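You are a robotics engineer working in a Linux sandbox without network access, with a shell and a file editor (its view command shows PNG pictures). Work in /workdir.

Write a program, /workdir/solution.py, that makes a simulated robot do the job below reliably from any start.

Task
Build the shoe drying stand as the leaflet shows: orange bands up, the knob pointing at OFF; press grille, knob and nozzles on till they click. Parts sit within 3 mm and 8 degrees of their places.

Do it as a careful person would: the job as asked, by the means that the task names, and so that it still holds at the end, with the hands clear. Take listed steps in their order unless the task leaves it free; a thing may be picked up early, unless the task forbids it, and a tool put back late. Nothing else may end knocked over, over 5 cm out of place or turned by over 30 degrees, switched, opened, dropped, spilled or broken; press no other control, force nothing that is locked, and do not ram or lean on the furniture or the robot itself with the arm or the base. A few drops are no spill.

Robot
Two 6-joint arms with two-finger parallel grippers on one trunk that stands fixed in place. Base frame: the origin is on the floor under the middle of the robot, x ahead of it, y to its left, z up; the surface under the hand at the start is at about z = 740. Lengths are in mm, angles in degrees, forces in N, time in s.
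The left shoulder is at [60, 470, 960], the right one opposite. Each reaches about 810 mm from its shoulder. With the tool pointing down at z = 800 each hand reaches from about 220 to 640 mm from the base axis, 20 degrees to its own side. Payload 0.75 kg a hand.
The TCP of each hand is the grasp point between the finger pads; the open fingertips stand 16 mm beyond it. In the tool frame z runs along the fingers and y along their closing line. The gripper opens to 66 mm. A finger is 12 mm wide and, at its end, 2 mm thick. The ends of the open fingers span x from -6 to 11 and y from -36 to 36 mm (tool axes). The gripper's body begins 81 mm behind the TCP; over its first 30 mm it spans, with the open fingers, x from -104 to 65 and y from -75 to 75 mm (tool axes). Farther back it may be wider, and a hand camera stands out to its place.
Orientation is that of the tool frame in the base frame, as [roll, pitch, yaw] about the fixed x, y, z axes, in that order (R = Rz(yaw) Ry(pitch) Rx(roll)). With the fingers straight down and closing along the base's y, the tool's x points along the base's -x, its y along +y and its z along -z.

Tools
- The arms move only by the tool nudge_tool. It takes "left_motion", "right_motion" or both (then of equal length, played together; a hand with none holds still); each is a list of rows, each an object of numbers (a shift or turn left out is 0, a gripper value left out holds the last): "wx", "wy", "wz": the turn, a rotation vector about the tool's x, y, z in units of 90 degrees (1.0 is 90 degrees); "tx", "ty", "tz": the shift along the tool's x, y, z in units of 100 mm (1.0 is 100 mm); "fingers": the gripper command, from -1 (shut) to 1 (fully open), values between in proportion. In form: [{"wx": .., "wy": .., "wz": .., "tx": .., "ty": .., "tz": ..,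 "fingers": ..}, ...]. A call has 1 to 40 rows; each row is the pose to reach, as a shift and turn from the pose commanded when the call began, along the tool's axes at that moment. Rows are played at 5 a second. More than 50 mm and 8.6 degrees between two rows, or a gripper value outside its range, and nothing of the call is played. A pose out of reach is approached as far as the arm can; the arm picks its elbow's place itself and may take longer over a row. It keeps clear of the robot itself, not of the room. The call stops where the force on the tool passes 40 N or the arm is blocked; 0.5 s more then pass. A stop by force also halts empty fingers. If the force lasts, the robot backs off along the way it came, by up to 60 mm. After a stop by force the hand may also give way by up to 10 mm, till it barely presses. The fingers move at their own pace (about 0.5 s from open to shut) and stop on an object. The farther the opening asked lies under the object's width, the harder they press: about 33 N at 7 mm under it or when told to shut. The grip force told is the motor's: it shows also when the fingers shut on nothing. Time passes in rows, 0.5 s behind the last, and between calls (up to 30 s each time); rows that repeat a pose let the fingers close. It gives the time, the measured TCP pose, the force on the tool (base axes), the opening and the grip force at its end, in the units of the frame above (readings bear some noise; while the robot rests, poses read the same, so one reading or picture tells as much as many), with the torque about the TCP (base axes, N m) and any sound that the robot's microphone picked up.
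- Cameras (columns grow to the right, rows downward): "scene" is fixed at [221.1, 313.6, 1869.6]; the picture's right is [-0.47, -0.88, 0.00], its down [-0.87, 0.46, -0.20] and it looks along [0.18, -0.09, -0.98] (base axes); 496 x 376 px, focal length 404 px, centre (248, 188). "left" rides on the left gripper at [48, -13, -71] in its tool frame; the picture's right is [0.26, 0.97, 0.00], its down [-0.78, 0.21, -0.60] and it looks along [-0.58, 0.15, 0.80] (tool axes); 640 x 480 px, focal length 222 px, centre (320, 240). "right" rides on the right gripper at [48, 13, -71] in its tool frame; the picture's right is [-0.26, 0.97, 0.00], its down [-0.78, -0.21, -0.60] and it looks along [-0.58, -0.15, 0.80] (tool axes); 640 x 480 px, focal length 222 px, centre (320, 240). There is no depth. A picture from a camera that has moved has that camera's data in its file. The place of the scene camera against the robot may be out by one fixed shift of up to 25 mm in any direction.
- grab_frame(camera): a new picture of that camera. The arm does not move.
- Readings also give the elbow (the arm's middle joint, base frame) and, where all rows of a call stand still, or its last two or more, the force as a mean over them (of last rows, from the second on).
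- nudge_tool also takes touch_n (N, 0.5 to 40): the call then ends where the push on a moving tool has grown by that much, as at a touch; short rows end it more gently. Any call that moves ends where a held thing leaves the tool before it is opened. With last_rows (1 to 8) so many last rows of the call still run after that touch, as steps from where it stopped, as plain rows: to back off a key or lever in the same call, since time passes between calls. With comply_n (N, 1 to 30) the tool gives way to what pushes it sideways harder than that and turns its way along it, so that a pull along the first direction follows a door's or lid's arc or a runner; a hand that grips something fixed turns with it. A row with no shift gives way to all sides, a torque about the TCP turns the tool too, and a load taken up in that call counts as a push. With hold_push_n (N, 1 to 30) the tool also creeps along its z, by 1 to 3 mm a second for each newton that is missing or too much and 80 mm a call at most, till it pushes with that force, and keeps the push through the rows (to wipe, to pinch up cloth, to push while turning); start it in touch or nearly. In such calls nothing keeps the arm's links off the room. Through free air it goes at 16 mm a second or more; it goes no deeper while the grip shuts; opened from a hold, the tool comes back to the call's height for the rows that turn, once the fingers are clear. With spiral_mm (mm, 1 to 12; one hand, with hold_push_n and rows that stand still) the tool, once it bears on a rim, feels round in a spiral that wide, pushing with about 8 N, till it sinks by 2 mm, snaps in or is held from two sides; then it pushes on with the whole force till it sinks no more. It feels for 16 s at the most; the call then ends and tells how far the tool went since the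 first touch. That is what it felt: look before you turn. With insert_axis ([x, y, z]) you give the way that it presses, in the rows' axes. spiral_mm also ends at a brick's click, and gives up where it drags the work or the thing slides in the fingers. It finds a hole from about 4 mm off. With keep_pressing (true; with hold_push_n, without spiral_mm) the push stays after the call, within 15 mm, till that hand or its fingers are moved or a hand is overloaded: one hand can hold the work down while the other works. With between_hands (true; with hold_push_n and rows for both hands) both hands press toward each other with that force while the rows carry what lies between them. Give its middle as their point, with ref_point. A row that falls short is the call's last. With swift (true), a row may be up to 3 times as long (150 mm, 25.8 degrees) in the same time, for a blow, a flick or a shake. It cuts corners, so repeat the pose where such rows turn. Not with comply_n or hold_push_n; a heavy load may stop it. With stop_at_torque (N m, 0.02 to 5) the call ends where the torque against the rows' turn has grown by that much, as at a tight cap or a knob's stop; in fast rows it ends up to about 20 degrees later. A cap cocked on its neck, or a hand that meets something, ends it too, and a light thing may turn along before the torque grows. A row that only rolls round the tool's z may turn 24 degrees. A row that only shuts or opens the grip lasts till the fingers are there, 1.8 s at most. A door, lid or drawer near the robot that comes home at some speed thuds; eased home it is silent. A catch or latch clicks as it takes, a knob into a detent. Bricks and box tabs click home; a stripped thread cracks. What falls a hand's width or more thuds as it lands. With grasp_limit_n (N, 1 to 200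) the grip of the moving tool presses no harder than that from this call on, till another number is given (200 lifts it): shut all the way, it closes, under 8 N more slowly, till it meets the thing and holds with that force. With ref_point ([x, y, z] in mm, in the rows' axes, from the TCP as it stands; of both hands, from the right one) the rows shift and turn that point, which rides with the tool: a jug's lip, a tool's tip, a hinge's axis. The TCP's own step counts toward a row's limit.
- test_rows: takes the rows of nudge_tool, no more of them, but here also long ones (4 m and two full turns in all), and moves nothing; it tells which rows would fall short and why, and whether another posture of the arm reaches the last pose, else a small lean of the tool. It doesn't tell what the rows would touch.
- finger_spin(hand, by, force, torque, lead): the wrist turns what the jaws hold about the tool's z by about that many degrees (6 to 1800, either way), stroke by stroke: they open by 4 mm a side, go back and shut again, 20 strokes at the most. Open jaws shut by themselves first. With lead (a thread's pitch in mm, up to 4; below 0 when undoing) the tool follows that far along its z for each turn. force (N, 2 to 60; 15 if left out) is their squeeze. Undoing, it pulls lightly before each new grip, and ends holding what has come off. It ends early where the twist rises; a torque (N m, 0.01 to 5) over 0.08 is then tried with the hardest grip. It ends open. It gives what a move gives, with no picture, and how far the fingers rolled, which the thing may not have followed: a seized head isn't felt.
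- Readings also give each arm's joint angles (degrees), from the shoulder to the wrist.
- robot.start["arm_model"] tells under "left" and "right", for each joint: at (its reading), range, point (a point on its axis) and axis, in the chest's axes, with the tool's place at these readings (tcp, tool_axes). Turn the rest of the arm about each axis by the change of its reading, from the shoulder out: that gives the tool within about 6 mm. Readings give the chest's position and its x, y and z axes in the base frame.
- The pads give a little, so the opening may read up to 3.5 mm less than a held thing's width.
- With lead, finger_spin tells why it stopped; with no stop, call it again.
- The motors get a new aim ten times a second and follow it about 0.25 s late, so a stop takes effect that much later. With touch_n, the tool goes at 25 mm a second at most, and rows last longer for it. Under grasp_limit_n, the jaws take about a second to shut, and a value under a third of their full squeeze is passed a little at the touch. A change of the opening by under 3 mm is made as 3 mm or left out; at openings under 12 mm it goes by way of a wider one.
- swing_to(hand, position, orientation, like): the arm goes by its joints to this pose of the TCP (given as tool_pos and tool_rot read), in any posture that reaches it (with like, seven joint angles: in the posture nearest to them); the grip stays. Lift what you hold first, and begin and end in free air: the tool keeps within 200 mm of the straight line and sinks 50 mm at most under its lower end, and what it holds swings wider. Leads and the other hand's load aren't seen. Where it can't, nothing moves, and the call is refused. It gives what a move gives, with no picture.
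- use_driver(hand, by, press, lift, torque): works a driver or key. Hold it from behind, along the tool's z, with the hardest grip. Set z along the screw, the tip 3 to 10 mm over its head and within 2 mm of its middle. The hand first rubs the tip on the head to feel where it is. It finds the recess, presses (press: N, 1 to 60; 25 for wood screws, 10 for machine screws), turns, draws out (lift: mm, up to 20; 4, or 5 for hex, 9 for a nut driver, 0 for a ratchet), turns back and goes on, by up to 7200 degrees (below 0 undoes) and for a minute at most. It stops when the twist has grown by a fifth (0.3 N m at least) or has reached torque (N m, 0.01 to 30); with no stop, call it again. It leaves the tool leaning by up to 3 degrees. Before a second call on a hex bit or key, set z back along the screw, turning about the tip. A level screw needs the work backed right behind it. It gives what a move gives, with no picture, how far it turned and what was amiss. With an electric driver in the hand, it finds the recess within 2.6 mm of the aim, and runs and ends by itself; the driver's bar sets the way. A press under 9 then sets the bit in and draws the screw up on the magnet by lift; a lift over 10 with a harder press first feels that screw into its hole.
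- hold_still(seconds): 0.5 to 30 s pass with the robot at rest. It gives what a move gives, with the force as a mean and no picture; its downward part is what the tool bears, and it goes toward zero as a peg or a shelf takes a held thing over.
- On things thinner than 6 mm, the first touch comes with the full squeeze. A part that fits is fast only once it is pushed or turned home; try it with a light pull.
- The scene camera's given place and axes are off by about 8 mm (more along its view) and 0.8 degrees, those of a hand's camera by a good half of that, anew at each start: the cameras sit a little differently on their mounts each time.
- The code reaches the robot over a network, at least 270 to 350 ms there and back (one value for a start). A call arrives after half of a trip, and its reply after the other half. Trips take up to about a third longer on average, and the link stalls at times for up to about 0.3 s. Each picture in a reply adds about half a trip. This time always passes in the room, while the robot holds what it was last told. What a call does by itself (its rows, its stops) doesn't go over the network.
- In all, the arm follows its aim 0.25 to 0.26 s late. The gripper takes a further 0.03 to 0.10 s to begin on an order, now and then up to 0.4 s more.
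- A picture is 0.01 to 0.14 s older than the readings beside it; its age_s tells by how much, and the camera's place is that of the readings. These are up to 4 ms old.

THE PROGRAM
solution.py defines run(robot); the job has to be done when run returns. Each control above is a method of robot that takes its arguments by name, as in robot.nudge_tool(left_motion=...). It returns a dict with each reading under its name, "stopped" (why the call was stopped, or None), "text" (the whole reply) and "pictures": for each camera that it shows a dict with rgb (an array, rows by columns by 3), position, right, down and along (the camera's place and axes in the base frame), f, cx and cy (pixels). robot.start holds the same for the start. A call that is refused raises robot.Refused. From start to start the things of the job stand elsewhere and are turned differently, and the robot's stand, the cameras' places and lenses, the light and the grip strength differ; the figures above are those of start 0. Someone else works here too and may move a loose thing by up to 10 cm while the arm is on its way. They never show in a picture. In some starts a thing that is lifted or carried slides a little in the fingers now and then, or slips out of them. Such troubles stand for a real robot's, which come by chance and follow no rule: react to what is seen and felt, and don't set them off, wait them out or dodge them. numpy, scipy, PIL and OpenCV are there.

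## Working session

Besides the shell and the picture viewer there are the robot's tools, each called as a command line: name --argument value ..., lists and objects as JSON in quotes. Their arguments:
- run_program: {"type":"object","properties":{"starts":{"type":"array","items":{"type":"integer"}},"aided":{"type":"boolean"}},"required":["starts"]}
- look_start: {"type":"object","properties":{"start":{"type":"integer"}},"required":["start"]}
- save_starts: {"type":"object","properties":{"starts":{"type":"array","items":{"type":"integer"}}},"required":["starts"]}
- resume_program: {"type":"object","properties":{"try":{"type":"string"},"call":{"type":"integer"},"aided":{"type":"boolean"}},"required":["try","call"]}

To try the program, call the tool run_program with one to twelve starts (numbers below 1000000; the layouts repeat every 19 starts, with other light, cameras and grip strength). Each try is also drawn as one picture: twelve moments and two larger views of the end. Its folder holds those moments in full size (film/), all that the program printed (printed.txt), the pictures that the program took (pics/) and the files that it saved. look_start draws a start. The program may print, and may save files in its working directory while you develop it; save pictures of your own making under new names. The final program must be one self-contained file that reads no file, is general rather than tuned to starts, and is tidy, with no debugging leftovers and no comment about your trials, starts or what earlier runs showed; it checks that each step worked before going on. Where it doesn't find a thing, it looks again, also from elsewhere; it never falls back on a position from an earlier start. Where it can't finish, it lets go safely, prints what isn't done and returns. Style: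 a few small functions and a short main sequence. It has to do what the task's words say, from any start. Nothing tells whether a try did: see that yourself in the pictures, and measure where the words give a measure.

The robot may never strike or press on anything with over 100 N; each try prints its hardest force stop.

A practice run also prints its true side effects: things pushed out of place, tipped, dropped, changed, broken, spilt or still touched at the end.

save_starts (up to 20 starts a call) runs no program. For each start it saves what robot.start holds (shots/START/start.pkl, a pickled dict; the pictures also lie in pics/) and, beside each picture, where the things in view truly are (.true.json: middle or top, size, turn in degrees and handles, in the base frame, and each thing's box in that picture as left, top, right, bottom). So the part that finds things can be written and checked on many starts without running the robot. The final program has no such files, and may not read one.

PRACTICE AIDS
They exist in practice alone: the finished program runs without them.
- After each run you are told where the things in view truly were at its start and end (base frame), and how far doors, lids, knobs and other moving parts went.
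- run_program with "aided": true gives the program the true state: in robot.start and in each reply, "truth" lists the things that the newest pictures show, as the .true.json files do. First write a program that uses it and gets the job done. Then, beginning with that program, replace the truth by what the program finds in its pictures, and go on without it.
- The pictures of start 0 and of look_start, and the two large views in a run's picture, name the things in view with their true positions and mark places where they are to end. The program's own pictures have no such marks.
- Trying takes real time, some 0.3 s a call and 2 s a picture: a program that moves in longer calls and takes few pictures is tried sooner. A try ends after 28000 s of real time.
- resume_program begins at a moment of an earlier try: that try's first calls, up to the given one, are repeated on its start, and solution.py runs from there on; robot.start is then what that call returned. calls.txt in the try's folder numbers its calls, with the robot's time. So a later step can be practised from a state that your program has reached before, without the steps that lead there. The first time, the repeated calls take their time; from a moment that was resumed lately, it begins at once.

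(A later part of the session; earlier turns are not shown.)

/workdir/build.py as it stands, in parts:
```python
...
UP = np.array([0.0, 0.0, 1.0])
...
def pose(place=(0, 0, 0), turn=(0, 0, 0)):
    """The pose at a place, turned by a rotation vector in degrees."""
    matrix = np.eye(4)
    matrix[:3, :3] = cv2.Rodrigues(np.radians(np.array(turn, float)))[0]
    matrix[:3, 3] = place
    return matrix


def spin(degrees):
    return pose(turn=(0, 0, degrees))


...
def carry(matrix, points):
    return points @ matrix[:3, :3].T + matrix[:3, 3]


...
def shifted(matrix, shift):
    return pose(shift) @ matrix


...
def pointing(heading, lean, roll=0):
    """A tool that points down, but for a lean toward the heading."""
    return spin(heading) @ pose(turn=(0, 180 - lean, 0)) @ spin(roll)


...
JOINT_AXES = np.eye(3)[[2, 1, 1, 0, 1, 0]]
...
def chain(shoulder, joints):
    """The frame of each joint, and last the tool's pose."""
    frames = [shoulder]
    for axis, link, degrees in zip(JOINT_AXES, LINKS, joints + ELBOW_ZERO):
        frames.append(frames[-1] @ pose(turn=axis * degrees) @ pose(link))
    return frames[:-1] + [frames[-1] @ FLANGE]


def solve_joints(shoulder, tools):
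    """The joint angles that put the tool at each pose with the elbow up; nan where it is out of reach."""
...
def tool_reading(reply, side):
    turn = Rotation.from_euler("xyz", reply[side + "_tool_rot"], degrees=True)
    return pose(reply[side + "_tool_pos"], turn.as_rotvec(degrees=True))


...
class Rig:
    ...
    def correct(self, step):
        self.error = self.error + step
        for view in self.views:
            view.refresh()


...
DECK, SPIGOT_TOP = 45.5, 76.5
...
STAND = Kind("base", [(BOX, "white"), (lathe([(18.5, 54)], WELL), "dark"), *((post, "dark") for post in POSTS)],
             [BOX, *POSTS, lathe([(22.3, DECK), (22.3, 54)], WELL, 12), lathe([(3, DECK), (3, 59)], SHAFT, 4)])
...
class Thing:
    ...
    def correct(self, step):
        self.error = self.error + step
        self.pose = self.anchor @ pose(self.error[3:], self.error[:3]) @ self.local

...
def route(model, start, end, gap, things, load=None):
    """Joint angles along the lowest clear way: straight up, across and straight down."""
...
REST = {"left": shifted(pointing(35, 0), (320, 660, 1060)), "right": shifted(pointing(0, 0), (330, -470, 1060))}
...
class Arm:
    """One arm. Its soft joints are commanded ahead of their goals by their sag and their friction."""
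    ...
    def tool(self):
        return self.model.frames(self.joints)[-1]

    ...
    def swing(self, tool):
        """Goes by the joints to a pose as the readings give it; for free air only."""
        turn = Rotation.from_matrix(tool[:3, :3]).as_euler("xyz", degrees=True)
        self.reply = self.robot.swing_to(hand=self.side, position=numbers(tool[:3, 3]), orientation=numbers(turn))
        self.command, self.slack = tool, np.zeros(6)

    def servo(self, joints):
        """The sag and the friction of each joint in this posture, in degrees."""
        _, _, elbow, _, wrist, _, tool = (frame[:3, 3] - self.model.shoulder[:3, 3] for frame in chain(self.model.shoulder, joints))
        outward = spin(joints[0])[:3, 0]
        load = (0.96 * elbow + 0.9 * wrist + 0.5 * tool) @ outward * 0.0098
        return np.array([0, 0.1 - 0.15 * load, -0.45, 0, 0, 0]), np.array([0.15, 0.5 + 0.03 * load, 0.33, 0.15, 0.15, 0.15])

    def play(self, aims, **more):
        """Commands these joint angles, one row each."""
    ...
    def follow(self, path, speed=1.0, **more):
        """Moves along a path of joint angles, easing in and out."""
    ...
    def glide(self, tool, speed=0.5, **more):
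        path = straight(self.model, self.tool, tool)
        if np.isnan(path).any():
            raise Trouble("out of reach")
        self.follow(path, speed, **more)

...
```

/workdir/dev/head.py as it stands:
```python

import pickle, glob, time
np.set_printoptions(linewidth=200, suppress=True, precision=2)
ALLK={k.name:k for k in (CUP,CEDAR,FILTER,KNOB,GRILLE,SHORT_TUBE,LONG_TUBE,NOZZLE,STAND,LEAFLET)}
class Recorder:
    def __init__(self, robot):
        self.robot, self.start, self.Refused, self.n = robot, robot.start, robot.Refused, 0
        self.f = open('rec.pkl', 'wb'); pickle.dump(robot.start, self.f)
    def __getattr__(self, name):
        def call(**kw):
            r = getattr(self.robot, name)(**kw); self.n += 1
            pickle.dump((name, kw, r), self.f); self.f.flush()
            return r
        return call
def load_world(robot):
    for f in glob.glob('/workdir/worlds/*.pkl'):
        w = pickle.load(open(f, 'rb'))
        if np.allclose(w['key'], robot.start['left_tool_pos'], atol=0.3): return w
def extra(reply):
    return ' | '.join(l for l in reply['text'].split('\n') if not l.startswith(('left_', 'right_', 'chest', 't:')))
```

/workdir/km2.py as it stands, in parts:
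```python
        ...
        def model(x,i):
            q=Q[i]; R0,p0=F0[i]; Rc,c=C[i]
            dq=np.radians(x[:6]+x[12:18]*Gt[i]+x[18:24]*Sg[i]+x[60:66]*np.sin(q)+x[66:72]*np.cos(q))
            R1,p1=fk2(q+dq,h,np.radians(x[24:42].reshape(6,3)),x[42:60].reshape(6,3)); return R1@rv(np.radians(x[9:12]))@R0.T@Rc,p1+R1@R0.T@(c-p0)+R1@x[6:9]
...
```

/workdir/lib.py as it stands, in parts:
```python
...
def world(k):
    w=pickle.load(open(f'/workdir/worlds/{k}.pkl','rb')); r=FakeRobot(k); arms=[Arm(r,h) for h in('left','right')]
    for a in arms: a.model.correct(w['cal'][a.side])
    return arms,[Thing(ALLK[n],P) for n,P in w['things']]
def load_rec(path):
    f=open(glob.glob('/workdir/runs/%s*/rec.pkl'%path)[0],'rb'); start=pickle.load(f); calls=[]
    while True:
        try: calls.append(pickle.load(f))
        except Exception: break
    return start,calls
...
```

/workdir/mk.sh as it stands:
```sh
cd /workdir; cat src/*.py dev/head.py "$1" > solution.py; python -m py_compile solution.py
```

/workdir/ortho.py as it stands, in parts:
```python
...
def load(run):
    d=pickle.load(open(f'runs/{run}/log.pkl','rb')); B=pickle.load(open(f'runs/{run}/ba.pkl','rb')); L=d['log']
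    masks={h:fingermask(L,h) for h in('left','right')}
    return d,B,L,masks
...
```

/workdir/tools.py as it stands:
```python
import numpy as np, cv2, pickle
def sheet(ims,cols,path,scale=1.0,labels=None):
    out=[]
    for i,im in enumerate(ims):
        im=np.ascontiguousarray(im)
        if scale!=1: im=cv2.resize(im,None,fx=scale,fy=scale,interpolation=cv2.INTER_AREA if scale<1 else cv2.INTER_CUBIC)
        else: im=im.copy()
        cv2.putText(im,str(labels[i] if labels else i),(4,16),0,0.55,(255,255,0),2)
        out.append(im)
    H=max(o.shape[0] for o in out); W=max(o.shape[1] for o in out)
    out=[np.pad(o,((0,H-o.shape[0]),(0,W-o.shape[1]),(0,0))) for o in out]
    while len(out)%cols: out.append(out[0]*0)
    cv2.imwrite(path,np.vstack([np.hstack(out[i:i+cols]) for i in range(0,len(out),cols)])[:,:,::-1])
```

View /workdir/v/a.png

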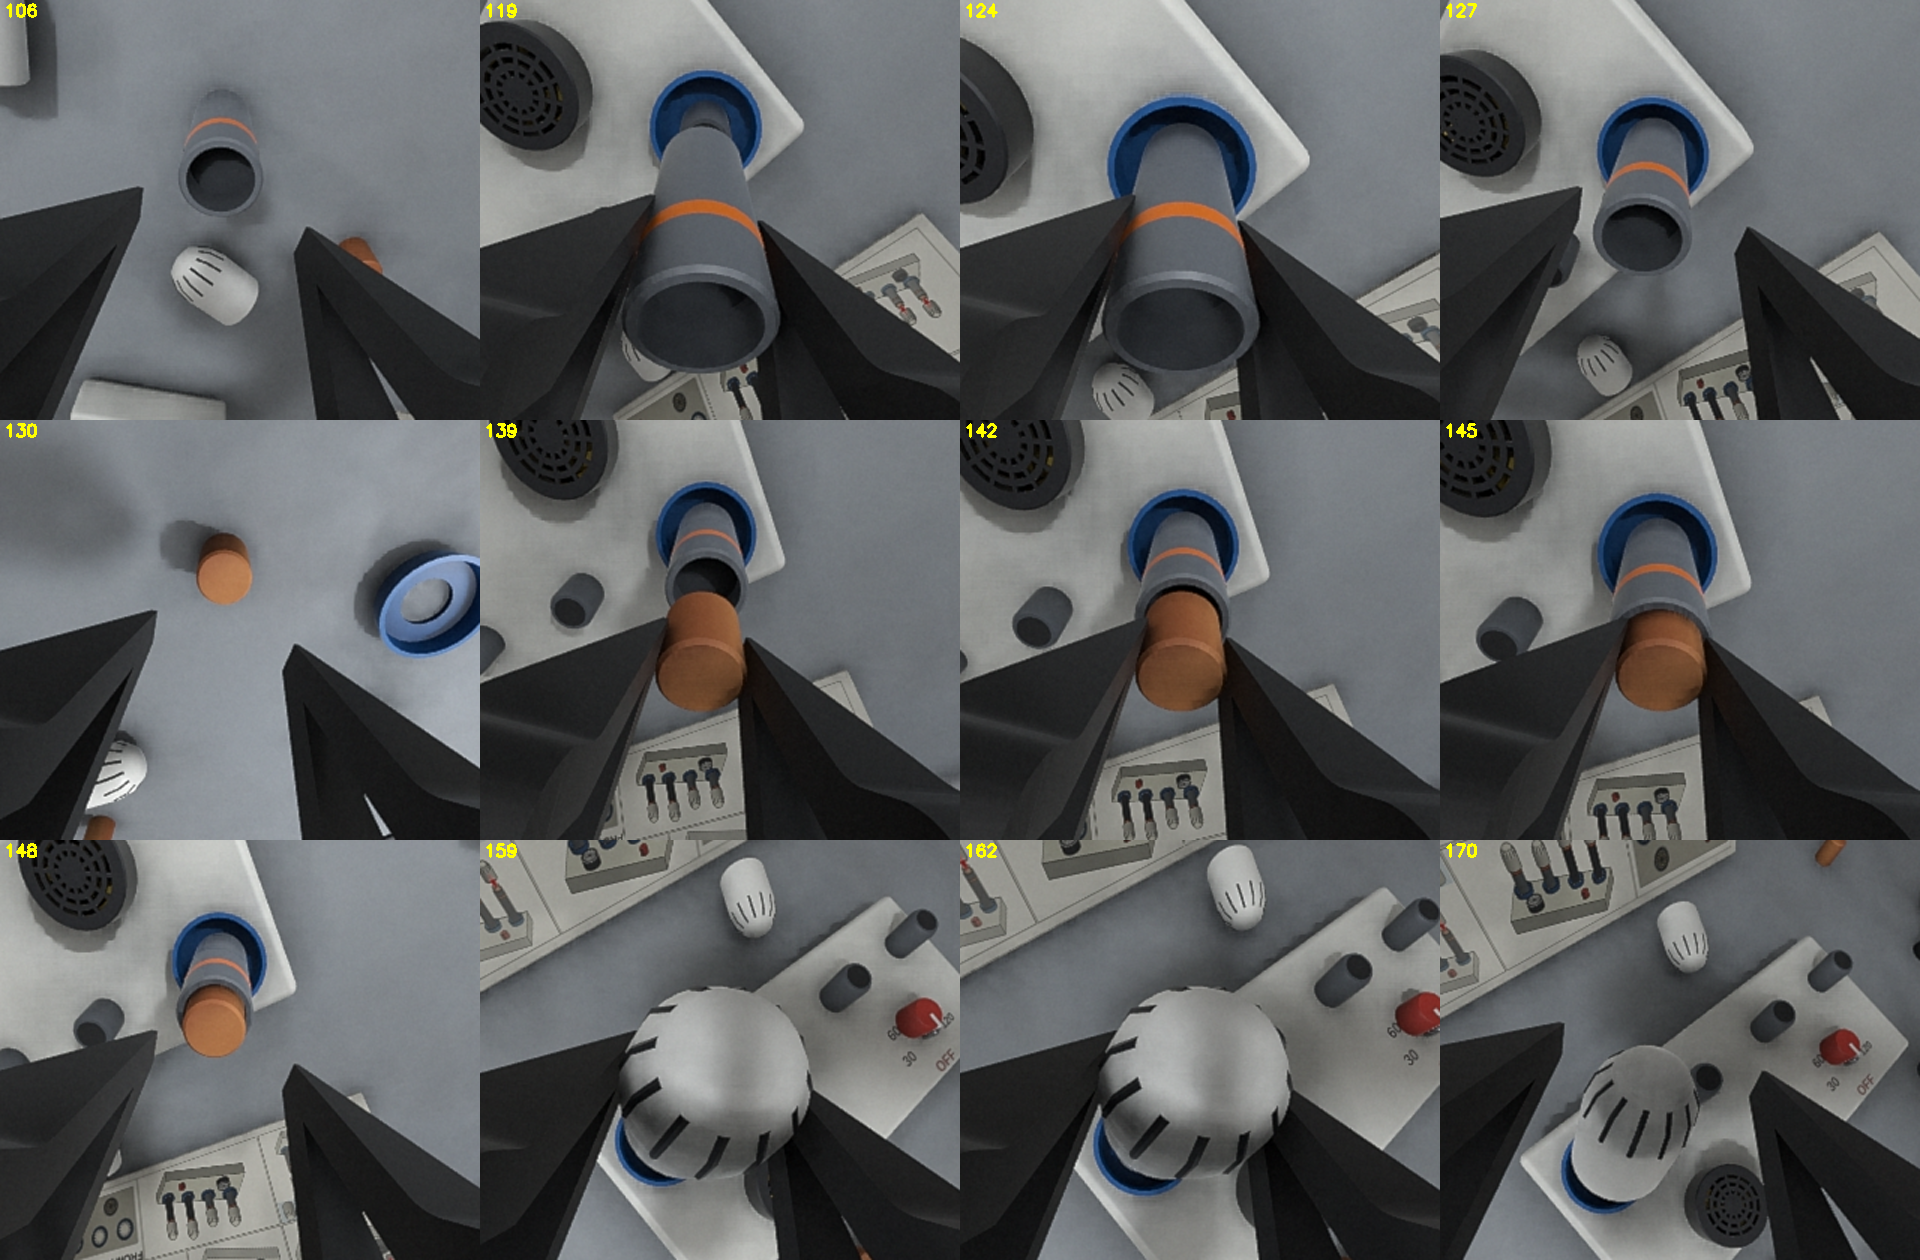

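```bash
cd /workdir && cat > t11.py <<'EOF'
from lib import *
start,calls=load_rec('009'); arms,T=world(0); m=arms[0].model
def jac(q):
    *fr,tool=chain(m.shoulder,q); ax=np.array([f[:3,:3]@a for f,a in zip(fr,JOINT_AXES)])
    return np.c_[np.cross(ax,(tool[:3,3]-np.array([f[:3,3] for f in fr]))/1000),ax]
cmd=None; R=[]
for i,(n,kw,r) in enumerate(calls,1):
    if n=='swing_to' and kw['hand']=='left': cmd=pose(kw['position'],Rotation.from_euler('xyz',kw['orientation'],degrees=True).as_rotvec(degrees=True))
    elif n=='nudge_tool':
        row=kw['left_motion'][-1]
        if 'hold_push_n' in kw: cmd=None
        if cmd is not None: cmd=cmd@pose([100*row.get(k,0) for k in('tx','ty','tz')],[90*row.get(k,0) for k in('wx','wy','wz')])
    else: continue
    if cmd is None: continue
    q=solve_joints(m.shoulder,tool_reading(r,'left')); qc=solve_joints(m.shoulder,cmd)
    tau=jac(q)@np.r_[r['left_wrist_force'],r['left_torque']]
    sag=arms[0].servo(q)[0]
    R.append(np.r_[qc-q-sag,tau])
R=np.array(R)
for j in range(6):
    A=np.c_[R[:,j],np.ones(len(R))]; c=np.linalg.lstsq(A,R[:,6+j],rcond=None)[0]; print(j,c,np.std(A@c-R[:,6+j]),np.std(R[:,6+j]),np.std(R[:,j]))
print(R[:40])
print(calls[40][2]['text'])
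EOF
python t11.py
```

```text
0 [-0.25 -0.04] 0.34812231366445884 0.35018395431662347 0.1536709922826567
1 [-0.89  0.16] 0.8990607817026022 1.0591813661322897 0.6315209631145927
2 [-3.18  0.18] 0.9718665789291081 1.5635140950307103 0.3856429269364457
3 [-0.08 -0.  ] 0.14297203624766477 0.1441926029989701 0.22798776641513355
4 [-0.31  0.13] 0.8901656583868758 0.8943370811101253 0.2806286228209215
5 [0.01 0.01] 0.05018936945172479 0.05034378850066975 0.2754636323084774
[[ 0.3  -0.44  0.23 -0.11  0.38  0.3   0.12  0.09 -2.26  0.03 -1.75 -0.04]
 [-0.12  1.35 -0.93 -0.1  -0.27  0.02 -0.74  1.12  3.17 -0.03  2.55  0.05]
 [-0.05  0.88  0.23 -0.35 -0.62  0.32 -0.03  0.32  2.06  0.1   1.76  0.07]
 [-0.05  0.96  0.   -0.28 -0.13  0.34  0.03 -1.15 -0.82  0.07 -0.19  0.07]
 [ 0.    1.   -0.07 -0.47 -0.64  0.67 -0.92  0.99  3.11 -0.09  2.44  0.03]
 [ 0.04  1.12 -0.03 -0.27  0.27  0.41 -0.62 -1.96 -1.68 -0.07 -0.67  0.09]
 [ 0.22  1.13 -0.85 -0.32  0.24  0.37  0.07  0.79  2.81 -0.03  2.   -0.07]
 [ 0.12  1.21 -0.57  0.01 -0.34 -0.11 -0.51  0.58  2.79  0.02  2.19  0.06]
 [ 0.13  1.11 -0.29 -0.24 -0.34  0.1  -0.52 -0.14  0.6  -0.01  0.67  0.05]
 [ 0.15  0.94  0.05  0.01  0.03 -0.34 -0.15 -0.84 -0.58 -0.29  0.19 -0.06]
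 [ 0.05  0.61  0.21 -0.37 -0.36  0.11  0.04 -0.56  0.36  0.19  0.56  0.08]
 [-0.27 -0.43 -0.47 -0.24 -0.11 -0.05  0.18  1.38  0.14  0.23 -0.33  0.05]
 [-0.17  0.68 -0.37 -0.06  0.2  -0.21 -0.45  0.47  2.42  0.22  1.1  -0.08]
 [ 0.22 -0.5  -0.05 -0.05  0.49 -0.    0.4   0.12 -2.22 -0.25 -1.26  0.02]
 [ 0.05  0.7  -0.3  -0.39  0.07 -0.12 -0.99  0.57  2.28  0.25  1.12  0.07]
 [-0.25  0.59  0.49 -0.45 -0.14 -0.09  0.19 -0.93 -0.62 -0.01  0.14  0.05]
 [-0.23 -0.7   0.31 -0.22  0.24 -0.35  0.98  0.19 -2.57 -0.07 -1.53  0.08]
 [-0.01 -0.66 -0.24  0.29  0.46 -0.52  0.03  1.58  0.35  0.03 -0.66 -0.07]
 [-0.04  0.7   0.6   0.23 -0.5  -0.23 -0.18 -1.51 -1.38 -0.08 -0.21 -0.04]
 [-0.04  0.62  0.54 -0.1  -0.32  0.08 -0.16 -0.89 -0.66 -0.06 -0.   -0.02]
 [ 0.08  0.85  0.57 -0.29 -0.48 -0.03 -0.16 -1.46 -1.19  0.07 -0.18  0.04]
 [ 0.02  0.7   0.49 -0.27 -0.13 -0.06 -0.16 -1.53 -1.43  0.04 -0.3   0.02]
 [ 0.08 -0.66  0.38 -0.33  0.09  0.24  0.14  0.6  -1.66  0.2  -1.35  0.07]
 [ 0.04 -0.68 -0.06 -0.28 -0.3  -0.06 -0.16  2.04  0.98  0.02 -0.16  0.07]
 [-0.02 -0.61  0.    0.16 -0.14 -0.35 -0.15 -0.62 -1.46  0.09 -0.59  0.05]
 [-0.19  0.92  0.21 -0.08 -0.12  0.09  0.27 -1.32 -1.2   0.03 -0.11 -0.09]
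 [-0.17  0.72  0.47  0.22 -0.41  0.03 -0.1  -1.07 -1.03 -0.11 -0.11 -0.06]
 [-0.11  0.68  0.43  0.13 -0.39  0.19  0.13 -0.63 -0.16 -0.07  0.27 -0.09]
 [-0.02 -0.67 -0.24 -0.09  0.22  0.17  0.17  1.75  1.1   0.08 -0.18  0.03]
 [-0.1   1.08  0.34 -0.11 -0.44  0.18  0.38 -1.23 -1.22  0.11 -0.16 -0.02]
 [ 0.08  0.72  0.28 -0.11 -0.45  0.1   0.43 -0.69  0.01  0.03  0.39 -0.07]
 [ 0.1   0.7   0.22 -0.21 -0.06  0.13  0.16 -0.94 -0.49  0.1   0.14  0.02]
 [ 0.1   0.72  0.23 -0.07  0.16  0.14 -0.3  -1.28 -0.51 -0.    0.19  0.04]
 [ 0.05  0.65  0.24 -0.05  0.11 -0.03  0.22 -1.11  0.43 -0.05  0.56 -0.05]
 [ 0.33  0.71 -0.13 -0.1   0.01  0.53  0.15  1.06  2.89 -0.03  1.51  0.01]
 [ 0.24  0.82  0.63 -0.31 -0.39  0.39 -0.34 -1.81 -1.33  0.   -0.11  0.05]
 [ 0.2   0.87  0.26 -0.34  0.05  0.4   0.09 -1.1  -1.01  0.13 -0.15  0.03]
 [-0.08  0.72 -0.27 -0.21  0.14  0.02  0.59  0.38  1.03  0.26  0.73  0.04]
 [-0.12 -0.71 -0.12 -0.11  0.05 -0.07 -0.63  1.2  -0.8  -0.22 -0.86  0.01]
 [ 0.02 -0.05 -0.09  0.06 -0.07  0.04 -0.55  1.37  1.29 -0.27  0.22 -0.  ]]
t: 103.7
left_tool_pos: [427.4, 355.6, 810.0]
left_tool_rot: [-179.3, -4.5, 42.2]
left_wrist_force: [-6.1, -2.8, 11.5]
left_mean force: [-1.93, -1.21, 10.56]
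left_torque: [0.01, 0.11, -0.04]
left_finger_gap: 49.3
left_finger_force: 33.4
left_joint angles: [19.6, 21.2, 0.0, 112.9, -6.2, 44.5, -113.9]
left_elbow: [214.9, 415.1, 1218.0]
right_tool_pos: [329.4, -469.6, 1055.5]
right_tool_rot: [-180.0, -0.8, -180.0]
right_wrist_force: [0.1, 0.3, 0.3]
right_mean force: [0.12, -0.09, 0.04]
right_torque: [0.01, 0.01, -0.01]
right_finger_gap: 65.9
right_finger_force: 0.1
right_joint angles: [0.1, -16.4, 0.0, 108.2, 0.0, 89.0, 0.1]
right_elbow: [31.7, -470.0, 1265.2]
left joints allow a turn about the tool's z of: [60.0, -290.0]
the left tool went since the first touch: [0.6, 0.7, -0.1]
chest position: [-0.3, -0.4, 960.1]
chest axes: [[1.0, 0.0, 0.0003], [0.0, 1.0, 0.0002], [-0.0003, -0.0002, 1.0]]
```

```bash
cd /workdir && cat > dev/e2.py <<'EOF'
def run(robot):
    robot = Recorder(robot); w = load_world(robot); arms = [Arm(robot, h) for h in ('left', 'right')]
    for a in arms: a.model.correct(w['cal'][a.side])
    T = [Thing(ALLK[n], P) for n, P in w['things']]; stand = [t for t in T if t.kind is STAND][0]
    for a in arms[::-1]: a.swing(REST[a.side])
    arm = arms[0]; log = []
    for xy, lean, roll in (((0, -40), 0, 0), ((-135, -30), 20, 90), ((135, -30), 25, 0)):
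        p = carry(stand.pose, np.array([*xy, DECK])); d = p - arm.model.shoulder[:3, 3]; head = math.degrees(math.atan2(d[1], d[0]))
        tool = shifted(pointing(head, lean, roll), p) @ pose((0, 0, -16))
        arm.follow(route(arm.model, arm.tool, shifted(tool, UP * 20), 0, T), fingers=-1)
        arm.glide(shifted(tool, UP * 2), 0.3)
        c0 = arm.command
        def go(v):
            t = shifted(c0, carry(spin(head), np.array(v, float))); arm.play([solve_joints(arm.model.shoulder, t)] * 3)
            r = arm.reply; F = r.get('left_mean force', r['left_wrist_force'])
            log.append((v, solve_joints(arm.model.shoulder, t), arm.joints, F, r['left_torque'], arm.model.shoulder))
            print(v, carry(spin(-head), (arm.tool - tool)[:3, 3]), solve_joints(arm.model.shoulder, t) - arm.joints, carry(spin(-head), np.array(F)), r['left_torque'], flush=True)
            return F[2]
        z = 0
        try:
            while z > -60:
                z -= 3
                if go((0, 0, z)) > 27: break
            for v in ((0, 5), (0, 10), (0, 15), (0, 0), (0, -10), (0, -15), (0, 0), (4, 0), (8, 0), (0, 0), (-4, 0), (-8, 0), (0, 0)): go((*v, z))
        except Trouble as e: print(e)
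        while z < 0:
            z += 6; go((0, 0, z))
        go((0, 0, 25))
    arm.swing(REST['left']); pickle.dump(log, open('log.pkl', 'wb'))
EOF
bash mk.sh dev/e2.py
```

```text
(no output)
```

run_program --starts '[0]'

```text
start 0: the program ran to its end; ended at 141 s after 85 calls; force stops 1, the hardest at 40 N; side effects: none; picture: runs/010_start0/film.png
truly, at the start (base frame, mm): drying stand base middle [464.0, 271.0, 778.0], turned -91.0 degrees; drip cup middle [362.0, 513.0, 747.0], turned -163.0 degrees; short air tube middle [328.0, 55.0, 782.0], turned -122.0 degrees; cedar insert middle [317.0, 586.0, 755.0], turned -146.0 degrees; drip cup middle [264.0, -45.0, 747.0], turned 151.0 degrees; short air tube middle [461.0, 715.0, 782.0], turned -129.0 degrees; cedar insert middle [577.0, 652.0, 755.0], turned -171.0 degrees; drip cup middle [266.0, 684.0, 747.0], turned -121.0 degrees; long air tube middle [427.0, -91.0, 805.0], turned 32.0 degrees; cedar insert middle [331.0, 346.0, 755.0], turned 2.0 degrees; drip cup middle [274.0, -132.0, 747.0], turned 106.0 degrees; long air tube middle [297.0, 418.0, 805.0], turned -107.0 degrees; cedar insert middle [608.0, -75.0, 755.0], turned 172.0 degrees; air filter middle [600.0, 80.0, 749.0], turned -178.0 degrees; air nozzle middle [342.0, 739.0, 761.0], turned 91.0 degrees; air nozzle middle [481.0, 612.0, 761.0], turned 152.0 degrees
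truly, at the end (base frame, mm): drying stand base middle [464.0, 270.0, 778.0], turned -91.0 degrees; drip cup middle [362.0, 513.0, 747.0], turned -163.0 degrees; short air tube middle [328.0, 55.0, 782.0], turned -122.0 degrees; cedar insert middle [317.0, 586.0, 755.0], turned -146.0 degrees; drip cup middle [264.0, -45.0, 747.0], turned 151.0 degrees; short air tube middle [461.0, 715.0, 782.0], turned -129.0 degrees; cedar insert middle [577.0, 652.0, 755.0], turned -171.0 degrees; drip cup middle [266.0, 684.0, 747.0], turned -121.0 degrees; long air tube middle [427.0, -91.0, 805.0], turned 32.0 degrees; cedar insert middle [331.0, 346.0, 755.0], turned 2.0 degrees; drip cup middle [274.0, -132.0, 747.0], turned 106.0 degrees; long air tube middle [297.0, 418.0, 805.0], turned -107.0 degrees; cedar insert middle [608.0, -75.0, 755.0], turned 172.0 degrees; air filter middle [600.0, 80.0, 749.0], turned -178.0 degrees; air nozzle middle [342.0, 739.0, 761.0], turned 91.0 degrees; air nozzle middle [481.0, 612.0, 761.0], turned 152.0 degrees
, -42) [16.41  0.66  3.02] [  1.19   4.4   -0.74 -10.03   0.11   8.99] [-18.33  -0.4   29.31] [0.37, 0.43, 0.1]
(0, 5, -42) [16.68  0.8   3.04] [  1.75   4.37  -0.74 -10.46   0.28   9.58] [-18.71  -2.03  28.72] [0.42, 0.35, 0.02]
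(0, 10, -42) [17.16  0.81  3.18] [  2.29   4.32  -0.54 -10.13   0.11   9.46] [-20.04  -2.94  29.48] [0.42, 0.36, -0.03]
(0, 15, -42) [17.63  1.07  2.84] [ 2.71  4.24 -0.53 -9.23  0.38  8.64] [-19.11  -3.69  28.52] [0.41, 0.45, 0.03]
(0, 0, -42) [18.14  0.65  2.9 ] [  1.19   4.21  -0.6  -10.62   0.51   9.79] [-16.99  -0.51  27.9 ] [0.23, 0.32, 0.07]
(0, -10, -42) [18.26  0.48  2.95] [  0.09   4.25  -0.72 -10.69   0.57   9.48] [-18.62   2.49  27.27] [-0.01, 0.09, -0.02]
(0, -15, -42) [18.49  0.59  3.03] [ -0.48   4.25  -0.71 -10.61   0.51   9.15] [-17.     3.36  26.74] [0.01, 0.1, 0.0]
(0, 0, -42) [18.47  0.66  3.1 ] [  1.21   4.18  -0.46 -10.57   0.32   9.47] [-14.85  -1.04  27.47] [0.35, 0.26, -0.02]
(4, 0, -42) [21.17  0.58  3.02] [ 1.14  4.3  -0.72 -9.62  0.43  8.47] [-22.36  -0.18  28.38] [0.08, 0.12, -0.07]
(8, 0, -42) [25.03  0.36  3.01] [ 1.18  4.27 -0.75 -9.58  0.48  8.53] [-22.56   0.02  27.93] [0.08, 0.09, -0.08]
(0, 0, -42) [24.58  0.33  3.2 ] [ 1.08  3.52  0.48 -9.63  0.9   8.6 ] [ 1.06 -1.71 20.33] [0.16, 0.22, 0.1]
(-4, 0, -42) [24.34  0.1   3.28] [  1.14   3.16   0.99 -10.93   1.28  10.17] [10.09 -1.16 14.44] [0.0, 0.07, 0.11]
(-8, 0, -42) [21.44  0.39  3.19] [  1.08   3.09   1.02 -11.44   1.62  10.68] [12.78 -2.24 12.64] [-0.03, -0.02, 0.08]
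(0, 0, -42) [21.84  0.46  3.2 ] [ 1.07  3.89 -0.23 -9.91  1.26  8.8 ] [-8.36 -0.9  19.51] [-0.1, -0.07, -0.1]
(0, 0, -36) [21.67  0.29  3.33] [ 1.04  3.01  0.09 -9.25  1.45  8.19] [-0.71 -0.38 12.06] [-0.23, -0.2, -0.13]
(0, 0, -30) [19.33  0.47  3.25] [ 1.06  2.34  0.09 -9.29  1.38  8.52] [ 5.84 -0.31  5.29] [-0.25, -0.2, -0.09]
(0, 0, -24) [15.08  0.43  3.4 ] [ 1.05  1.9  -0.13 -8.45  0.97  7.59] [ 8.91 -0.86  1.26] [-0.21, -0.16, -0.06]
(0, 0, -18) [11.27  0.37  3.35] [ 1.05  1.41 -0.41 -8.05  0.86  7.13] [ 8.49 -0.55 -1.55] [-0.13, -0.16, -0.09]
(0, 0, -12) [8.1  0.36 3.5 ] [ 1.07  0.86 -0.54 -7.81  0.63  6.92] [ 6.99 -0.6  -4.83] [-0.11, -0.17, -0.09]
(0, 0, -6) [6.56 0.27 7.31] [ 1.08  0.69 -0.61 -7.54  0.48  6.7 ] [ 5.13 -0.51 -5.21] [-0.12, -0.15, -0.08]
(0, 0, 0) [ 6.12  0.04 12.21] [ 1.08  0.6  -0.73 -7.32  0.7   6.47] [ 5.33 -0.37 -5.3 ] [-0.13, -0.18, -0.06]
(0, 0, 25) [ 2.18 -1.67 35.75] [ 1.15  0.88 -1.38 -6.03  0.73  5.25] [ 0.39  0.35 -5.18] [-0.1, -0.16, -0.05]
```

```bash
cd /workdir && cat runs/010_start0/printed.txt | head -62
```

```text
(0, 0, -3) [ 0.43  0.86 -0.32] [ 0.02 -0.3   0.06 -0.08 -0.39  0.  ] [ 0.73 -0.3   2.9 ] [0.17, 0.13, -0.01]
(0, 0, -6) [ 0.39  0.96 -0.62] [ 0.    0.05  0.12 -0.04 -0.79 -0.06] [-1.95  0.02  9.55] [0.14, 0.23, 0.01]
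(0, 0, -9) [ 0.56  1.08 -0.73] [-0.01  0.44  0.15 -0.01 -1.1  -0.11] [-5.04 -0.1  17.27] [0.24, 0.41, 0.04]
(0, 0, -12) [ 0.56  1.11 -0.74] [-0.01  0.87  0.12  0.02 -1.41 -0.16] [-5.71 -0.34 23.26] [0.29, 0.56, 0.05]
(0, 0, -15) [ 0.65  1.19 -0.85] [-0.02  1.28  0.11  0.05 -1.7  -0.21] [-9.   -0.1  29.99] [0.29, 0.71, 0.1]
(0, 5, -15) [ 0.59  1.35 -0.83] [ 0.6   1.27  0.14  0.16 -1.75  0.34] [-9.45 -2.07 31.33] [0.38, 0.67, 0.05]
(0, 10, -15) [ 0.4   1.33 -1.11] [ 1.25  1.25  0.1   0.26 -1.74  0.92] [-9.42 -3.58 31.02] [0.37, 0.68, 0.1]
(0, 15, -15) [ 0.3   1.42 -1.05] [ 1.78  1.28  0.07  0.66 -1.75  0.98] [-12.32  -5.48  30.37] [0.33, 0.68, 0.15]
(0, 0, -15) [ 0.51  1.12 -1.04] [-0.06  1.33 -0.03  0.19 -1.49 -0.53] [-7.82 -0.75 30.3 ] [0.3, 0.73, 0.03]
(0, -10, -15) [ 1.01  0.94 -0.81] [-1.27  1.38 -0.08 -0.2  -1.37 -0.96] [-13.07   3.26  28.76] [0.09, 0.31, -0.01]
(0, -15, -15) [ 1.13  0.84 -0.86] [-1.84  1.39 -0.1  -0.47 -1.35 -0.95] [-12.98   5.98  30.09] [0.17, 0.36, -0.03]
(0, 0, -15) [ 0.89  1.18 -0.79] [ 0.04  1.32  0.05 -0.13 -1.53  0.7 ] [-10.    -0.16  28.45] [0.36, 0.59, 0.07]
(4, 0, -15) [ 1.05  1.23 -0.93] [-0.    1.64 -0.6   0.   -1.6   0.55] [-21.6   -0.23  30.5 ] [0.14, 0.31, 0.11]
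the arm was stopped: stopped in row 2 (left hand): the force on the tool passed its limit at 40 N (the readings are from after the stop); the commanded pose is now the measured one
(0, 0, -9) [ 1.65  3.17 -0.58] [-0.04  0.48  0.1  -0.74 -0.74  0.78] [-1.4   1.55 12.23] [0.21, 0.4, 0.07]
(0, 0, -3) [ 1.48  2.82 -0.37] [-0.   -0.26 -0.01 -0.8   0.02  0.71] [0.84 1.71 1.36] [-0.04, -0.03, -0.01]
(0, 0, 3) [ 0.53 -1.3   0.98] [ 0.52 -0.81 -0.2  -0.7   0.56  0.7 ] [ 6.09  0.13 -4.73] [-0.05, -0.22, -0.03]
(0, 0, 25) [-3.79 -1.75 20.86] [ 0.51 -0.69 -0.93 -0.69  0.56  0.75] [ 0.47  0.22 -5.36] [-0.04, -0.18, -0.11]
(0, 0, -3) [ 4.82 -2.87  4.88] [ 0.47  0.64 -0.11  0.8   0.72 -0.92] [ 1.27 -0.54  3.3 ] [0.03, 0.19, -0.02]
(0, 0, -6) [ 4.74 -2.73  1.88] [ 0.44  0.66 -0.13  1.14  0.73 -1.16] [ 1.41 -0.2   3.81] [0.03, 0.24, 0.08]
(0, 0, -9) [ 5.34 -2.38 -0.15] [ 0.43  0.8  -0.14  1.    0.79 -0.94] [-1.06 -0.35  8.25] [0.07, 0.22, 0.1]
(0, 0, -12) [ 6.14 -2.13 -0.29] [ 0.46  1.26 -0.13  0.73  0.6  -0.48] [-7.22 -0.33 17.8 ] [0.15, 0.31, 0.13]
(0, 0, -15) [ 6.98 -2.03 -0.42] [ 0.46  1.73 -0.13  0.98  0.44 -0.74] [-10.64  -0.57  24.39] [0.18, 0.42, 0.14]
(0, 0, -18) [ 8.2  -1.72 -0.65] [ 0.41  2.15 -0.13  1.27  0.42 -1.08] [-14.23  -0.89  30.5 ] [0.14, 0.43, 0.12]
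(0, 5, -18) [ 8.2  -1.54 -0.85] [ 1.24  2.12 -0.19  0.03  0.6   0.19] [-14.33  -2.91  31.06] [0.12, 0.37, 0.11]
(0, 10, -18) [ 8.11 -1.5  -0.8 ] [ 2.01  2.12 -0.15 -0.31  0.45  0.57] [-15.35  -4.77  31.52] [0.14, 0.35, 0.03]
(0, 15, -18) [ 7.84 -1.38 -0.85] [ 2.73  2.15 -0.24 -0.31  0.51  0.69] [-14.04  -6.25  30.81] [0.17, 0.45, 0.0]
(0, 0, -18) [ 8.45 -1.89 -0.7 ] [ 0.59  2.14 -0.23 -0.39  0.72  0.11] [-14.68  -1.03  29.87] [0.06, 0.27, 0.11]
(0, -10, -18) [ 8.69 -2.28 -0.59] [-0.66  2.18 -0.29 -2.25  0.78  2.01] [-14.83   3.06  26.59] [0.0, -0.09, 0.05]
(0, -15, -18) [ 8.94 -2.49 -0.62] [-1.38  2.19 -0.37 -2.35  0.95  1.91] [-16.21   5.1   27.63] [-0.02, -0.15, 0.04]
(0, 0, -18) [ 8.99 -2.09 -0.55] [ 0.85  2.11 -0.16 -2.75  0.72  2.77] [-14.63  -1.04  30.79] [0.24, 0.38, -0.03]
(4, 0, -18) [ 9.17 -2.17 -0.62] [ 0.81  2.5  -0.85 -2.11  0.84  2.14] [-22.04  -0.05  32.22] [0.11, 0.01, -0.11]
(8, 0, -18) [11.35 -2.69  0.01] [ 0.7   2.84 -1.4  -0.48  1.29  0.34] [-6.53 -0.36  3.01] [-0.03, -0.13, -0.04]
(0, 0, -18) [ 9.95 -2.44 -0.04] [ 0.67  2.15 -0.24 -0.64  1.22  0.55] [ 7.6  -0.24  0.45] [-0.02, 0.16, 0.1]
(-4, 0, -18) [ 5.86 -2.22 -0.05] [ 0.69  2.18 -0.25 -1.05  1.19  1.07] [ 7.88 -0.17  0.17] [0.02, 0.13, 0.06]
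(-8, 0, -18) [ 2.16 -1.95 -0.05] [ 0.64  2.16 -0.12 -0.8   0.98  0.77] [7.76 0.3  0.03] [0.03, 0.1, 0.08]
(0, 0, -18) [ 3.83 -1.93 -0.03] [ 0.66  2.85 -1.35 -1.12  1.32  1.12] [-6.28  0.05  2.53] [0.01, -0.19, -0.07]
(0, 0, -12) [ 2.77 -2.4   0.15] [ 0.67  1.79 -1.07 -0.87  1.3   0.81] [-0.13  0.03 -3.88] [-0.05, -0.21, -0.07]
(0, 0, -6) [ 1.81 -2.68  5.47] [ 0.65  1.77 -1.19 -0.71  1.34  0.64] [ 1.67 -0.11 -6.24] [-0.01, -0.21, -0.08]
(0, 0, 0) [ 0.57 -3.19 10.72] [ 0.68  1.75 -1.23 -0.56  1.11  0.51] [-0.3  -0.02 -6.22] [-0.02, -0.19, -0.07]
(0, 0, 25) [-1.3  -4.73 34.8 ] [ 0.7   1.86 -1.56 -0.37  1.33  0.34] [-0.4   0.31 -5.64] [-0.02, -0.15, -0.03]
(0, 0, -3) [ 5.7  -1.67 19.45] [ 1.31  2.12 -1.12 -7.39  0.19  6.4 ] [-6.12  0.73  2.53] [0.09, 0.12, 0.07]
(0, 0, -6) [ 6.22 -1.47 17.05] [ 1.3   2.15 -1.07 -7.52  0.17  6.7 ] [-5.31  0.07  3.01] [0.08, -0.05, -0.04]
(0, 0, -9) [ 6.94 -1.53 15.45] [ 1.29  2.27 -0.97 -7.42  0.07  6.53] [-4.26 -0.24  2.78] [0.18, 0.15, 0.05]
(0, 0, -12) [ 7.49 -0.94 12.07] [ 1.19  2.16 -0.87 -7.28  0.09  6.41] [-4.22  0.39  2.76] [0.14, 0.13, 0.1]
(0, 0, -15) [ 7.71 -1.02  9.17] [ 1.2   2.15 -0.84 -7.29  0.07  6.35] [-4.47  0.16  2.78] [0.13, 0.12, 0.08]
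(0, 0, -18) [ 7.71 -0.84  6.17] [ 1.22  2.16 -0.86 -7.71  0.05  6.88] [-4.84  0.14  2.9 ] [0.14, 0.16, 0.08]
(0, 0, -21) [ 8.83 -0.24  3.18] [ 1.12  2.05 -0.7  -7.59  0.12  6.61] [-4.41  0.18  3.96] [0.16, 0.19, 0.05]
(0, 0, -24) [ 9.61 -0.15  3.34] [ 1.17  2.43 -0.73 -8.14  0.03  7.21] [-5.32  0.21  7.54] [0.17, 0.18, 0.06]
(0, 0, -27) [10.7   0.1   3.12] [ 1.15  2.75 -0.77 -8.36  0.15  7.43] [-7.84  0.05 11.95] [0.23, 0.26, 0.09]
(0, 0, -30) [12.    0.35  3.2 ] [ 1.14  3.06 -0.68 -8.61  0.04  7.61] [-9.47 -0.3  15.54] [0.26, 0.32, 0.08]
(0, 0, -33) [13.34  0.34  3.16] [ 1.21  3.37 -0.65 -9.37  0.04  8.61] [-12.11  -0.23  20.04] [0.33, 0.33, 0.04]
(0, 0, -36) [14.73  0.59  2.94] [ 1.18  3.65 -0.64 -9.65  0.16  8.72] [-14.73  -0.47  23.13] [0.32, 0.34, 0.11]
(0, 0, -39) [15.74  0.56  3.03] [ 1.19  4.01 -0.64 -9.8   0.09  8.9 ] [-17.    -0.27  25.79] [0.32, 0.39, 0.08]
(0, 0, -42) [16.41  0.66  3.02] [  1.19   4.4   -0.74 -10.03   0.11   8.99] [-18.33  -0.4   29.31] [0.37, 0.43, 0.1]
(0, 5, -42) [16.68  0.8   3.04] [  1.75   4.37  -0.74 -10.46   0.28   9.58] [-18.71  -2.03  28.72] [0.42, 0.35, 0.02]
(0, 10, -42) [17.16  0.81  3.18] [  2.29   4.32  -0.54 -10.13   0.11   9.46] [-20.04  -2.94  29.48] [0.42, 0.36, -0.03]
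(0, 15, -42) [17.63  1.07  2.84] [ 2.71  4.24 -0.53 -9.23  0.38  8.64] [-19.11  -3.69  28.52] [0.41, 0.45, 0.03]
(0, 0, -42) [18.14  0.65  2.9 ] [  1.19   4.21  -0.6  -10.62   0.51   9.79] [-16.99  -0.51  27.9 ] [0.23, 0.32, 0.07]
(0, -10, -42) [18.26  0.48  2.95] [  0.09   4.25  -0.72 -10.69   0.57   9.48] [-18.62   2.49  27.27] [-0.01, 0.09, -0.02]
(0, -15, -42) [18.49  0.59  3.03] [ -0.48   4.25  -0.71 -10.61   0.51   9.15] [-17.     3.36  26.74] [0.01, 0.1, 0.0]
(0, 0, -42) [18.47  0.66  3.1 ] [  1.21   4.18  -0.46 -10.57   0.32   9.47] [-14.85  -1.04  27.47] [0.35, 0.26, -0.02]
```

```bash
cd /workdir && cat > t11.py <<'EOF'
from lib import *
L=pickle.load(open('runs/010_start0/log.pkl','rb'))
def jac(sh,q):
    *fr,tool=chain(sh,q); ax=np.array([f[:3,:3]@a for f,a in zip(fr,JOINT_AXES)])
    return np.c_[np.cross(ax,(tool[:3,3]-np.array([f[:3,3] for f in fr]))/1000),ax]
for v,qc,q,F,Tq,sh in L[:13]+L[17:32]+L[41:62]:
    print(v,qc-q,-jac(sh,q)@np.r_[F,Tq], -jac(sh,q)@np.r_[F,0,0,0])
EOF
python t11.py
```

```text
(0, 0, -3) [ 0.02 -0.3   0.06 -0.08 -0.39  0.  ] [ 0.13  1.13  0.76 -0.06 -0.04 -0.02] [ 0.12  1.33  0.96  0.    0.16 -0.  ]
(0, 0, -6) [ 0.    0.05  0.12 -0.04 -0.79 -0.06] [-0.01  3.4   1.14 -0.06 -0.61 -0.01] [-0.    3.67  1.41 -0.07 -0.34 -0.  ]
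(0, 0, -9) [-0.01  0.44  0.15 -0.01 -1.1  -0.11] [ 0.02  5.93  1.47 -0.05 -1.39  0.01] [ 0.06  6.41  1.94 -0.08 -0.92 -0.  ]
(0, 0, -12) [-0.01  0.87  0.12  0.02 -1.41 -0.16] [ 0.12  8.17  2.42 -0.03 -1.64  0.01] [ 0.17  8.8   3.05 -0.09 -1.01  0.  ]
(0, 0, -15) [-0.02  1.28  0.11  0.05 -1.7  -0.21] [-0.02 10.33  2.52  0.01 -2.38  0.06] [ 0.08 11.08  3.28 -0.14 -1.62 -0.  ]
(0, 5, -15) [ 0.6   1.27  0.14  0.16 -1.75  0.34] [ 0.85 10.81  2.66  0.19 -2.43  0.  ] [ 0.9  11.58  3.43  0.14 -1.66 -0.  ]
(0, 10, -15) [ 1.25  1.25  0.1   0.26 -1.74  0.92] [ 1.43 10.68  2.61  0.45 -2.41  0.05] [ 1.53 11.45  3.39  0.36 -1.63  0.  ]
(0, 15, -15) [ 1.78  1.28  0.07  0.66 -1.75  0.98] [ 2.18  9.97  1.34  0.84 -2.94  0.11] [ 2.33 10.73  2.1   0.69 -2.18 -0.  ]
(0, 0, -15) [-0.06  1.33 -0.03  0.19 -1.49 -0.53] [ 0.32 10.62  3.05  0.05 -2.13 -0.01] [ 0.35 11.4   3.83 -0.06 -1.36  0.  ]
(0, -10, -15) [-1.27  1.38 -0.08 -0.2  -1.37 -0.96] [-1.29  9.6   1.02 -0.5  -2.8  -0.03] [-1.3   9.91  1.33 -0.56 -2.49 -0.  ]
(0, -15, -15) [-1.84  1.39 -0.1  -0.47 -1.35 -0.95] [-2.41 10.07  1.22 -0.96 -2.93 -0.06] [-2.44 10.47  1.62 -0.97 -2.54 -0.  ]
(0, 0, -15) [ 0.04  1.32  0.05 -0.13 -1.53  0.7 ] [ 0.04  9.6   1.85 -0.06 -2.51  0.02] [ 0.11 10.29  2.54 -0.11 -1.81 -0.  ]
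(4, 0, -15) [-0.    1.64 -0.6   0.   -1.6   0.55] [ 0.07  8.97 -1.98  0.16 -4.49  0.09] [ 0.18  9.31 -1.64  0.05 -4.15 -0.  ]
(0, 0, -3) [ 0.47  0.64 -0.11  0.8   0.72 -0.92] [ 0.21  1.26  1.19 -0.    0.31 -0.02] [0.19 1.45 1.38 0.01 0.5  0.  ]
(0, 0, -6) [ 0.44  0.66 -0.13  1.14  0.73 -1.16] [-0.03  1.43  1.32  0.07  0.32  0.08] [ 0.05  1.67  1.56 -0.01  0.56  0.  ]
(0, 0, -9) [ 0.43  0.8  -0.14  1.    0.79 -0.94] [0.05 2.75 1.36 0.07 0.23 0.08] [ 0.15  2.98  1.59 -0.    0.47  0.  ]
(0, 0, -12) [ 0.46  1.26 -0.13  0.73  0.6  -0.48] [ 0.1   5.34  0.97  0.07 -0.23  0.08] [ 0.23  5.67  1.31  0.01  0.12 -0.  ]
(0, 0, -15) [ 0.46  1.73 -0.13  0.98  0.44 -0.74] [ 0.23  7.23  1.04  0.08 -0.41  0.08] [0.37 7.67 1.48 0.02 0.06 0.  ]
(0, 0, -18) [ 0.41  2.15 -0.13  1.27  0.42 -1.08] [ 0.43  9.04  1.03  0.1  -0.5   0.08] [ 0.55  9.49  1.48  0.03 -0.04  0.  ]
(0, 5, -18) [ 1.24  2.12 -0.19  0.03  0.6   0.19] [ 1.21  9.31  1.23  0.16 -0.33  0.08] [ 1.32  9.7   1.61  0.09  0.07 -0.  ]
(0, 10, -18) [ 2.01  2.12 -0.15 -0.31  0.45  0.57] [ 2.02  9.35  0.94  0.15 -0.43 -0.  ] [ 2.05  9.72  1.31  0.16 -0.06 -0.  ]
(0, 15, -18) [ 2.73  2.15 -0.24 -0.31  0.51  0.69] [ 2.59  9.17  1.23  0.17 -0.37 -0.03] [ 2.59  9.65  1.71  0.21  0.11 -0.  ]
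(0, 0, -18) [ 0.59  2.14 -0.23 -0.39  0.72  0.11] [ 0.5   8.91  0.86  0.13 -0.42  0.09] [ 0.61  9.19  1.14  0.03 -0.14 -0.  ]
(0, -10, -18) [-0.66  2.18 -0.29 -2.25  0.78  2.01] [-0.99  7.96  0.25 -0.05 -0.59  0.04] [-0.94  7.88  0.17 -0.09 -0.67  0.  ]
(0, -15, -18) [-1.38  2.19 -0.37 -2.35  0.95  1.91] [-1.74  8.2  -0.08 -0.11 -0.85  0.04] [-1.7   8.05 -0.23 -0.14 -0.98 -0.  ]
(0, 0, -18) [ 0.85  2.11 -0.16 -2.75  0.72  2.77] [ 0.66  9.15  0.99 -0.08 -0.47 -0.1 ] [ 0.63  9.57  1.41  0.03 -0.04  0.  ]
(4, 0, -18) [ 0.81  2.5  -0.85 -2.11  0.84  2.14] [ 0.46  8.92 -1.48 -0.11 -1.34 -0.14] [ 0.35  8.95 -1.45  0.04 -1.31 -0.  ]
(8, 0, -18) [ 0.7   2.84 -1.4  -0.48  1.29  0.34] [ 0.28  0.28 -1.91  0.01 -0.77 -0.03] [ 0.24  0.15 -2.04  0.04 -0.9   0.  ]
(0, 0, -6) [ 1.3   2.15 -1.07 -7.52  0.17  6.7 ] [ 0.1   0.74 -1.1  -0.06 -0.65 -0.08] [ 0.06  0.77 -1.08  0.04 -0.62  0.  ]
(0, 0, -9) [ 1.29  2.27 -0.97 -7.42  0.07  6.53] [ 0.15  0.56 -0.98  0.06 -0.68  0.02] [ 0.2   0.8  -0.75  0.04 -0.44  0.  ]
(0, 0, -12) [ 1.19  2.16 -0.87 -7.28  0.09  6.41] [-0.22  0.58 -0.96  0.07 -0.68  0.07] [-0.12  0.77 -0.77  0.01 -0.47  0.  ]
(0, 0, -15) [ 1.2   2.15 -0.84 -7.29  0.07  6.35] [-0.08  0.56 -1.04  0.08 -0.68  0.05] [ 0.    0.74 -0.86  0.02 -0.5  -0.  ]
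(0, 0, -18) [ 1.22  2.16 -0.86 -7.71  0.05  6.88] [-0.06  0.52 -1.19  0.1  -0.76  0.06] [ 0.02  0.73 -0.98  0.03 -0.55  0.  ]
(0, 0, -21) [ 1.12  2.05 -0.7  -7.59  0.12  6.61] [-0.06  1.07 -0.74  0.06 -0.62  0.04] [-0.01  1.32 -0.5   0.01 -0.38 -0.  ]
(0, 0, -24) [ 1.17  2.43 -0.73 -8.14  0.03  7.21] [-0.07  2.74  0.01  0.04 -0.44  0.04] [-0.01  2.99  0.26 -0.01 -0.19  0.  ]
(0, 0, -27) [ 1.15  2.75 -0.77 -8.36  0.15  7.43] [ 0.02  4.5   0.31  0.07 -0.51  0.07] [ 0.11  4.84  0.66 -0.02 -0.17  0.  ]
(0, 0, -30) [ 1.14  3.06 -0.68 -8.61  0.04  7.61] [ 0.24  6.02  0.75  0.07 -0.46  0.06] [ 0.32  6.43  1.16 -0.01 -0.06  0.  ]
(0, 0, -33) [ 1.21  3.37 -0.65 -9.37  0.04  8.61] [ 0.29  7.87  1.08  0.   -0.5   0.  ] [ 0.33  8.33  1.55 -0.03 -0.04  0.  ]
(0, 0, -36) [ 1.18  3.65 -0.64 -9.65  0.16  8.72] [ 0.39  9.07  1.06  0.08 -0.58  0.07] [ 0.5   9.53  1.53 -0.02 -0.12  0.  ]
(0, 0, -39) [ 1.19  4.01 -0.64 -9.8   0.09  8.9 ] [ 0.37 10.06  1.    0.07 -0.69  0.06] [ 0.45 10.57  1.5  -0.02 -0.21 -0.  ]
(0, 0, -42) [  1.19   4.4   -0.74 -10.03   0.11   8.99] [ 0.44 11.61  1.54  0.07 -0.59  0.07] [ 0.54 12.18  2.1  -0.03 -0.04 -0.  ]
(0, 5, -42) [  1.75   4.37  -0.74 -10.46   0.28   9.58] [ 1.35 11.3   1.27  0.03 -0.55 -0.04] [ 1.37 11.84  1.82  0.04 -0.02 -0.  ]
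(0, 10, -42) [  2.29   4.32  -0.54 -10.13   0.11   9.46] [ 1.89 11.5   1.02  0.04 -0.64 -0.08] [ 1.86 12.05  1.57  0.09 -0.11 -0.  ]
(0, 15, -42) [ 2.71  4.24 -0.53 -9.23  0.38  8.64] [ 2.19 11.1   1.03  0.17 -0.6   0.01] [ 2.22 11.71  1.64  0.13 -0.01  0.  ]
(0, 0, -42) [  1.19   4.21  -0.6  -10.62   0.51   9.79] [ 0.51 11.32  1.83  0.06 -0.28  0.07] [ 0.58 11.71  2.22 -0.03  0.08  0.  ]
(0, -10, -42) [  0.09   4.25  -0.72 -10.69   0.57   9.48] [-0.91 11.06  1.27 -0.09 -0.53  0.02] [-0.93 11.11  1.32 -0.13 -0.51 -0.  ]
(0, -15, -42) [ -0.48   4.25  -0.71 -10.61   0.51   9.15] [-1.4  11.01  1.68 -0.14 -0.47  0.03] [-1.4  11.09  1.76 -0.18 -0.42  0.  ]
(0, 0, -42) [  1.21   4.18  -0.46 -10.57   0.32   9.47] [ 0.83 11.41  2.5  -0.09 -0.01 -0.08] [ 0.81 11.84  2.93 -0.04  0.41  0.  ]
(4, 0, -42) [ 1.14  4.3  -0.72 -9.62  0.43  8.47] [ 0.57 11.08  0.23 -0.02 -0.87 -0.05] [ 0.5  11.22  0.37  0.01 -0.76 -0.  ]
```

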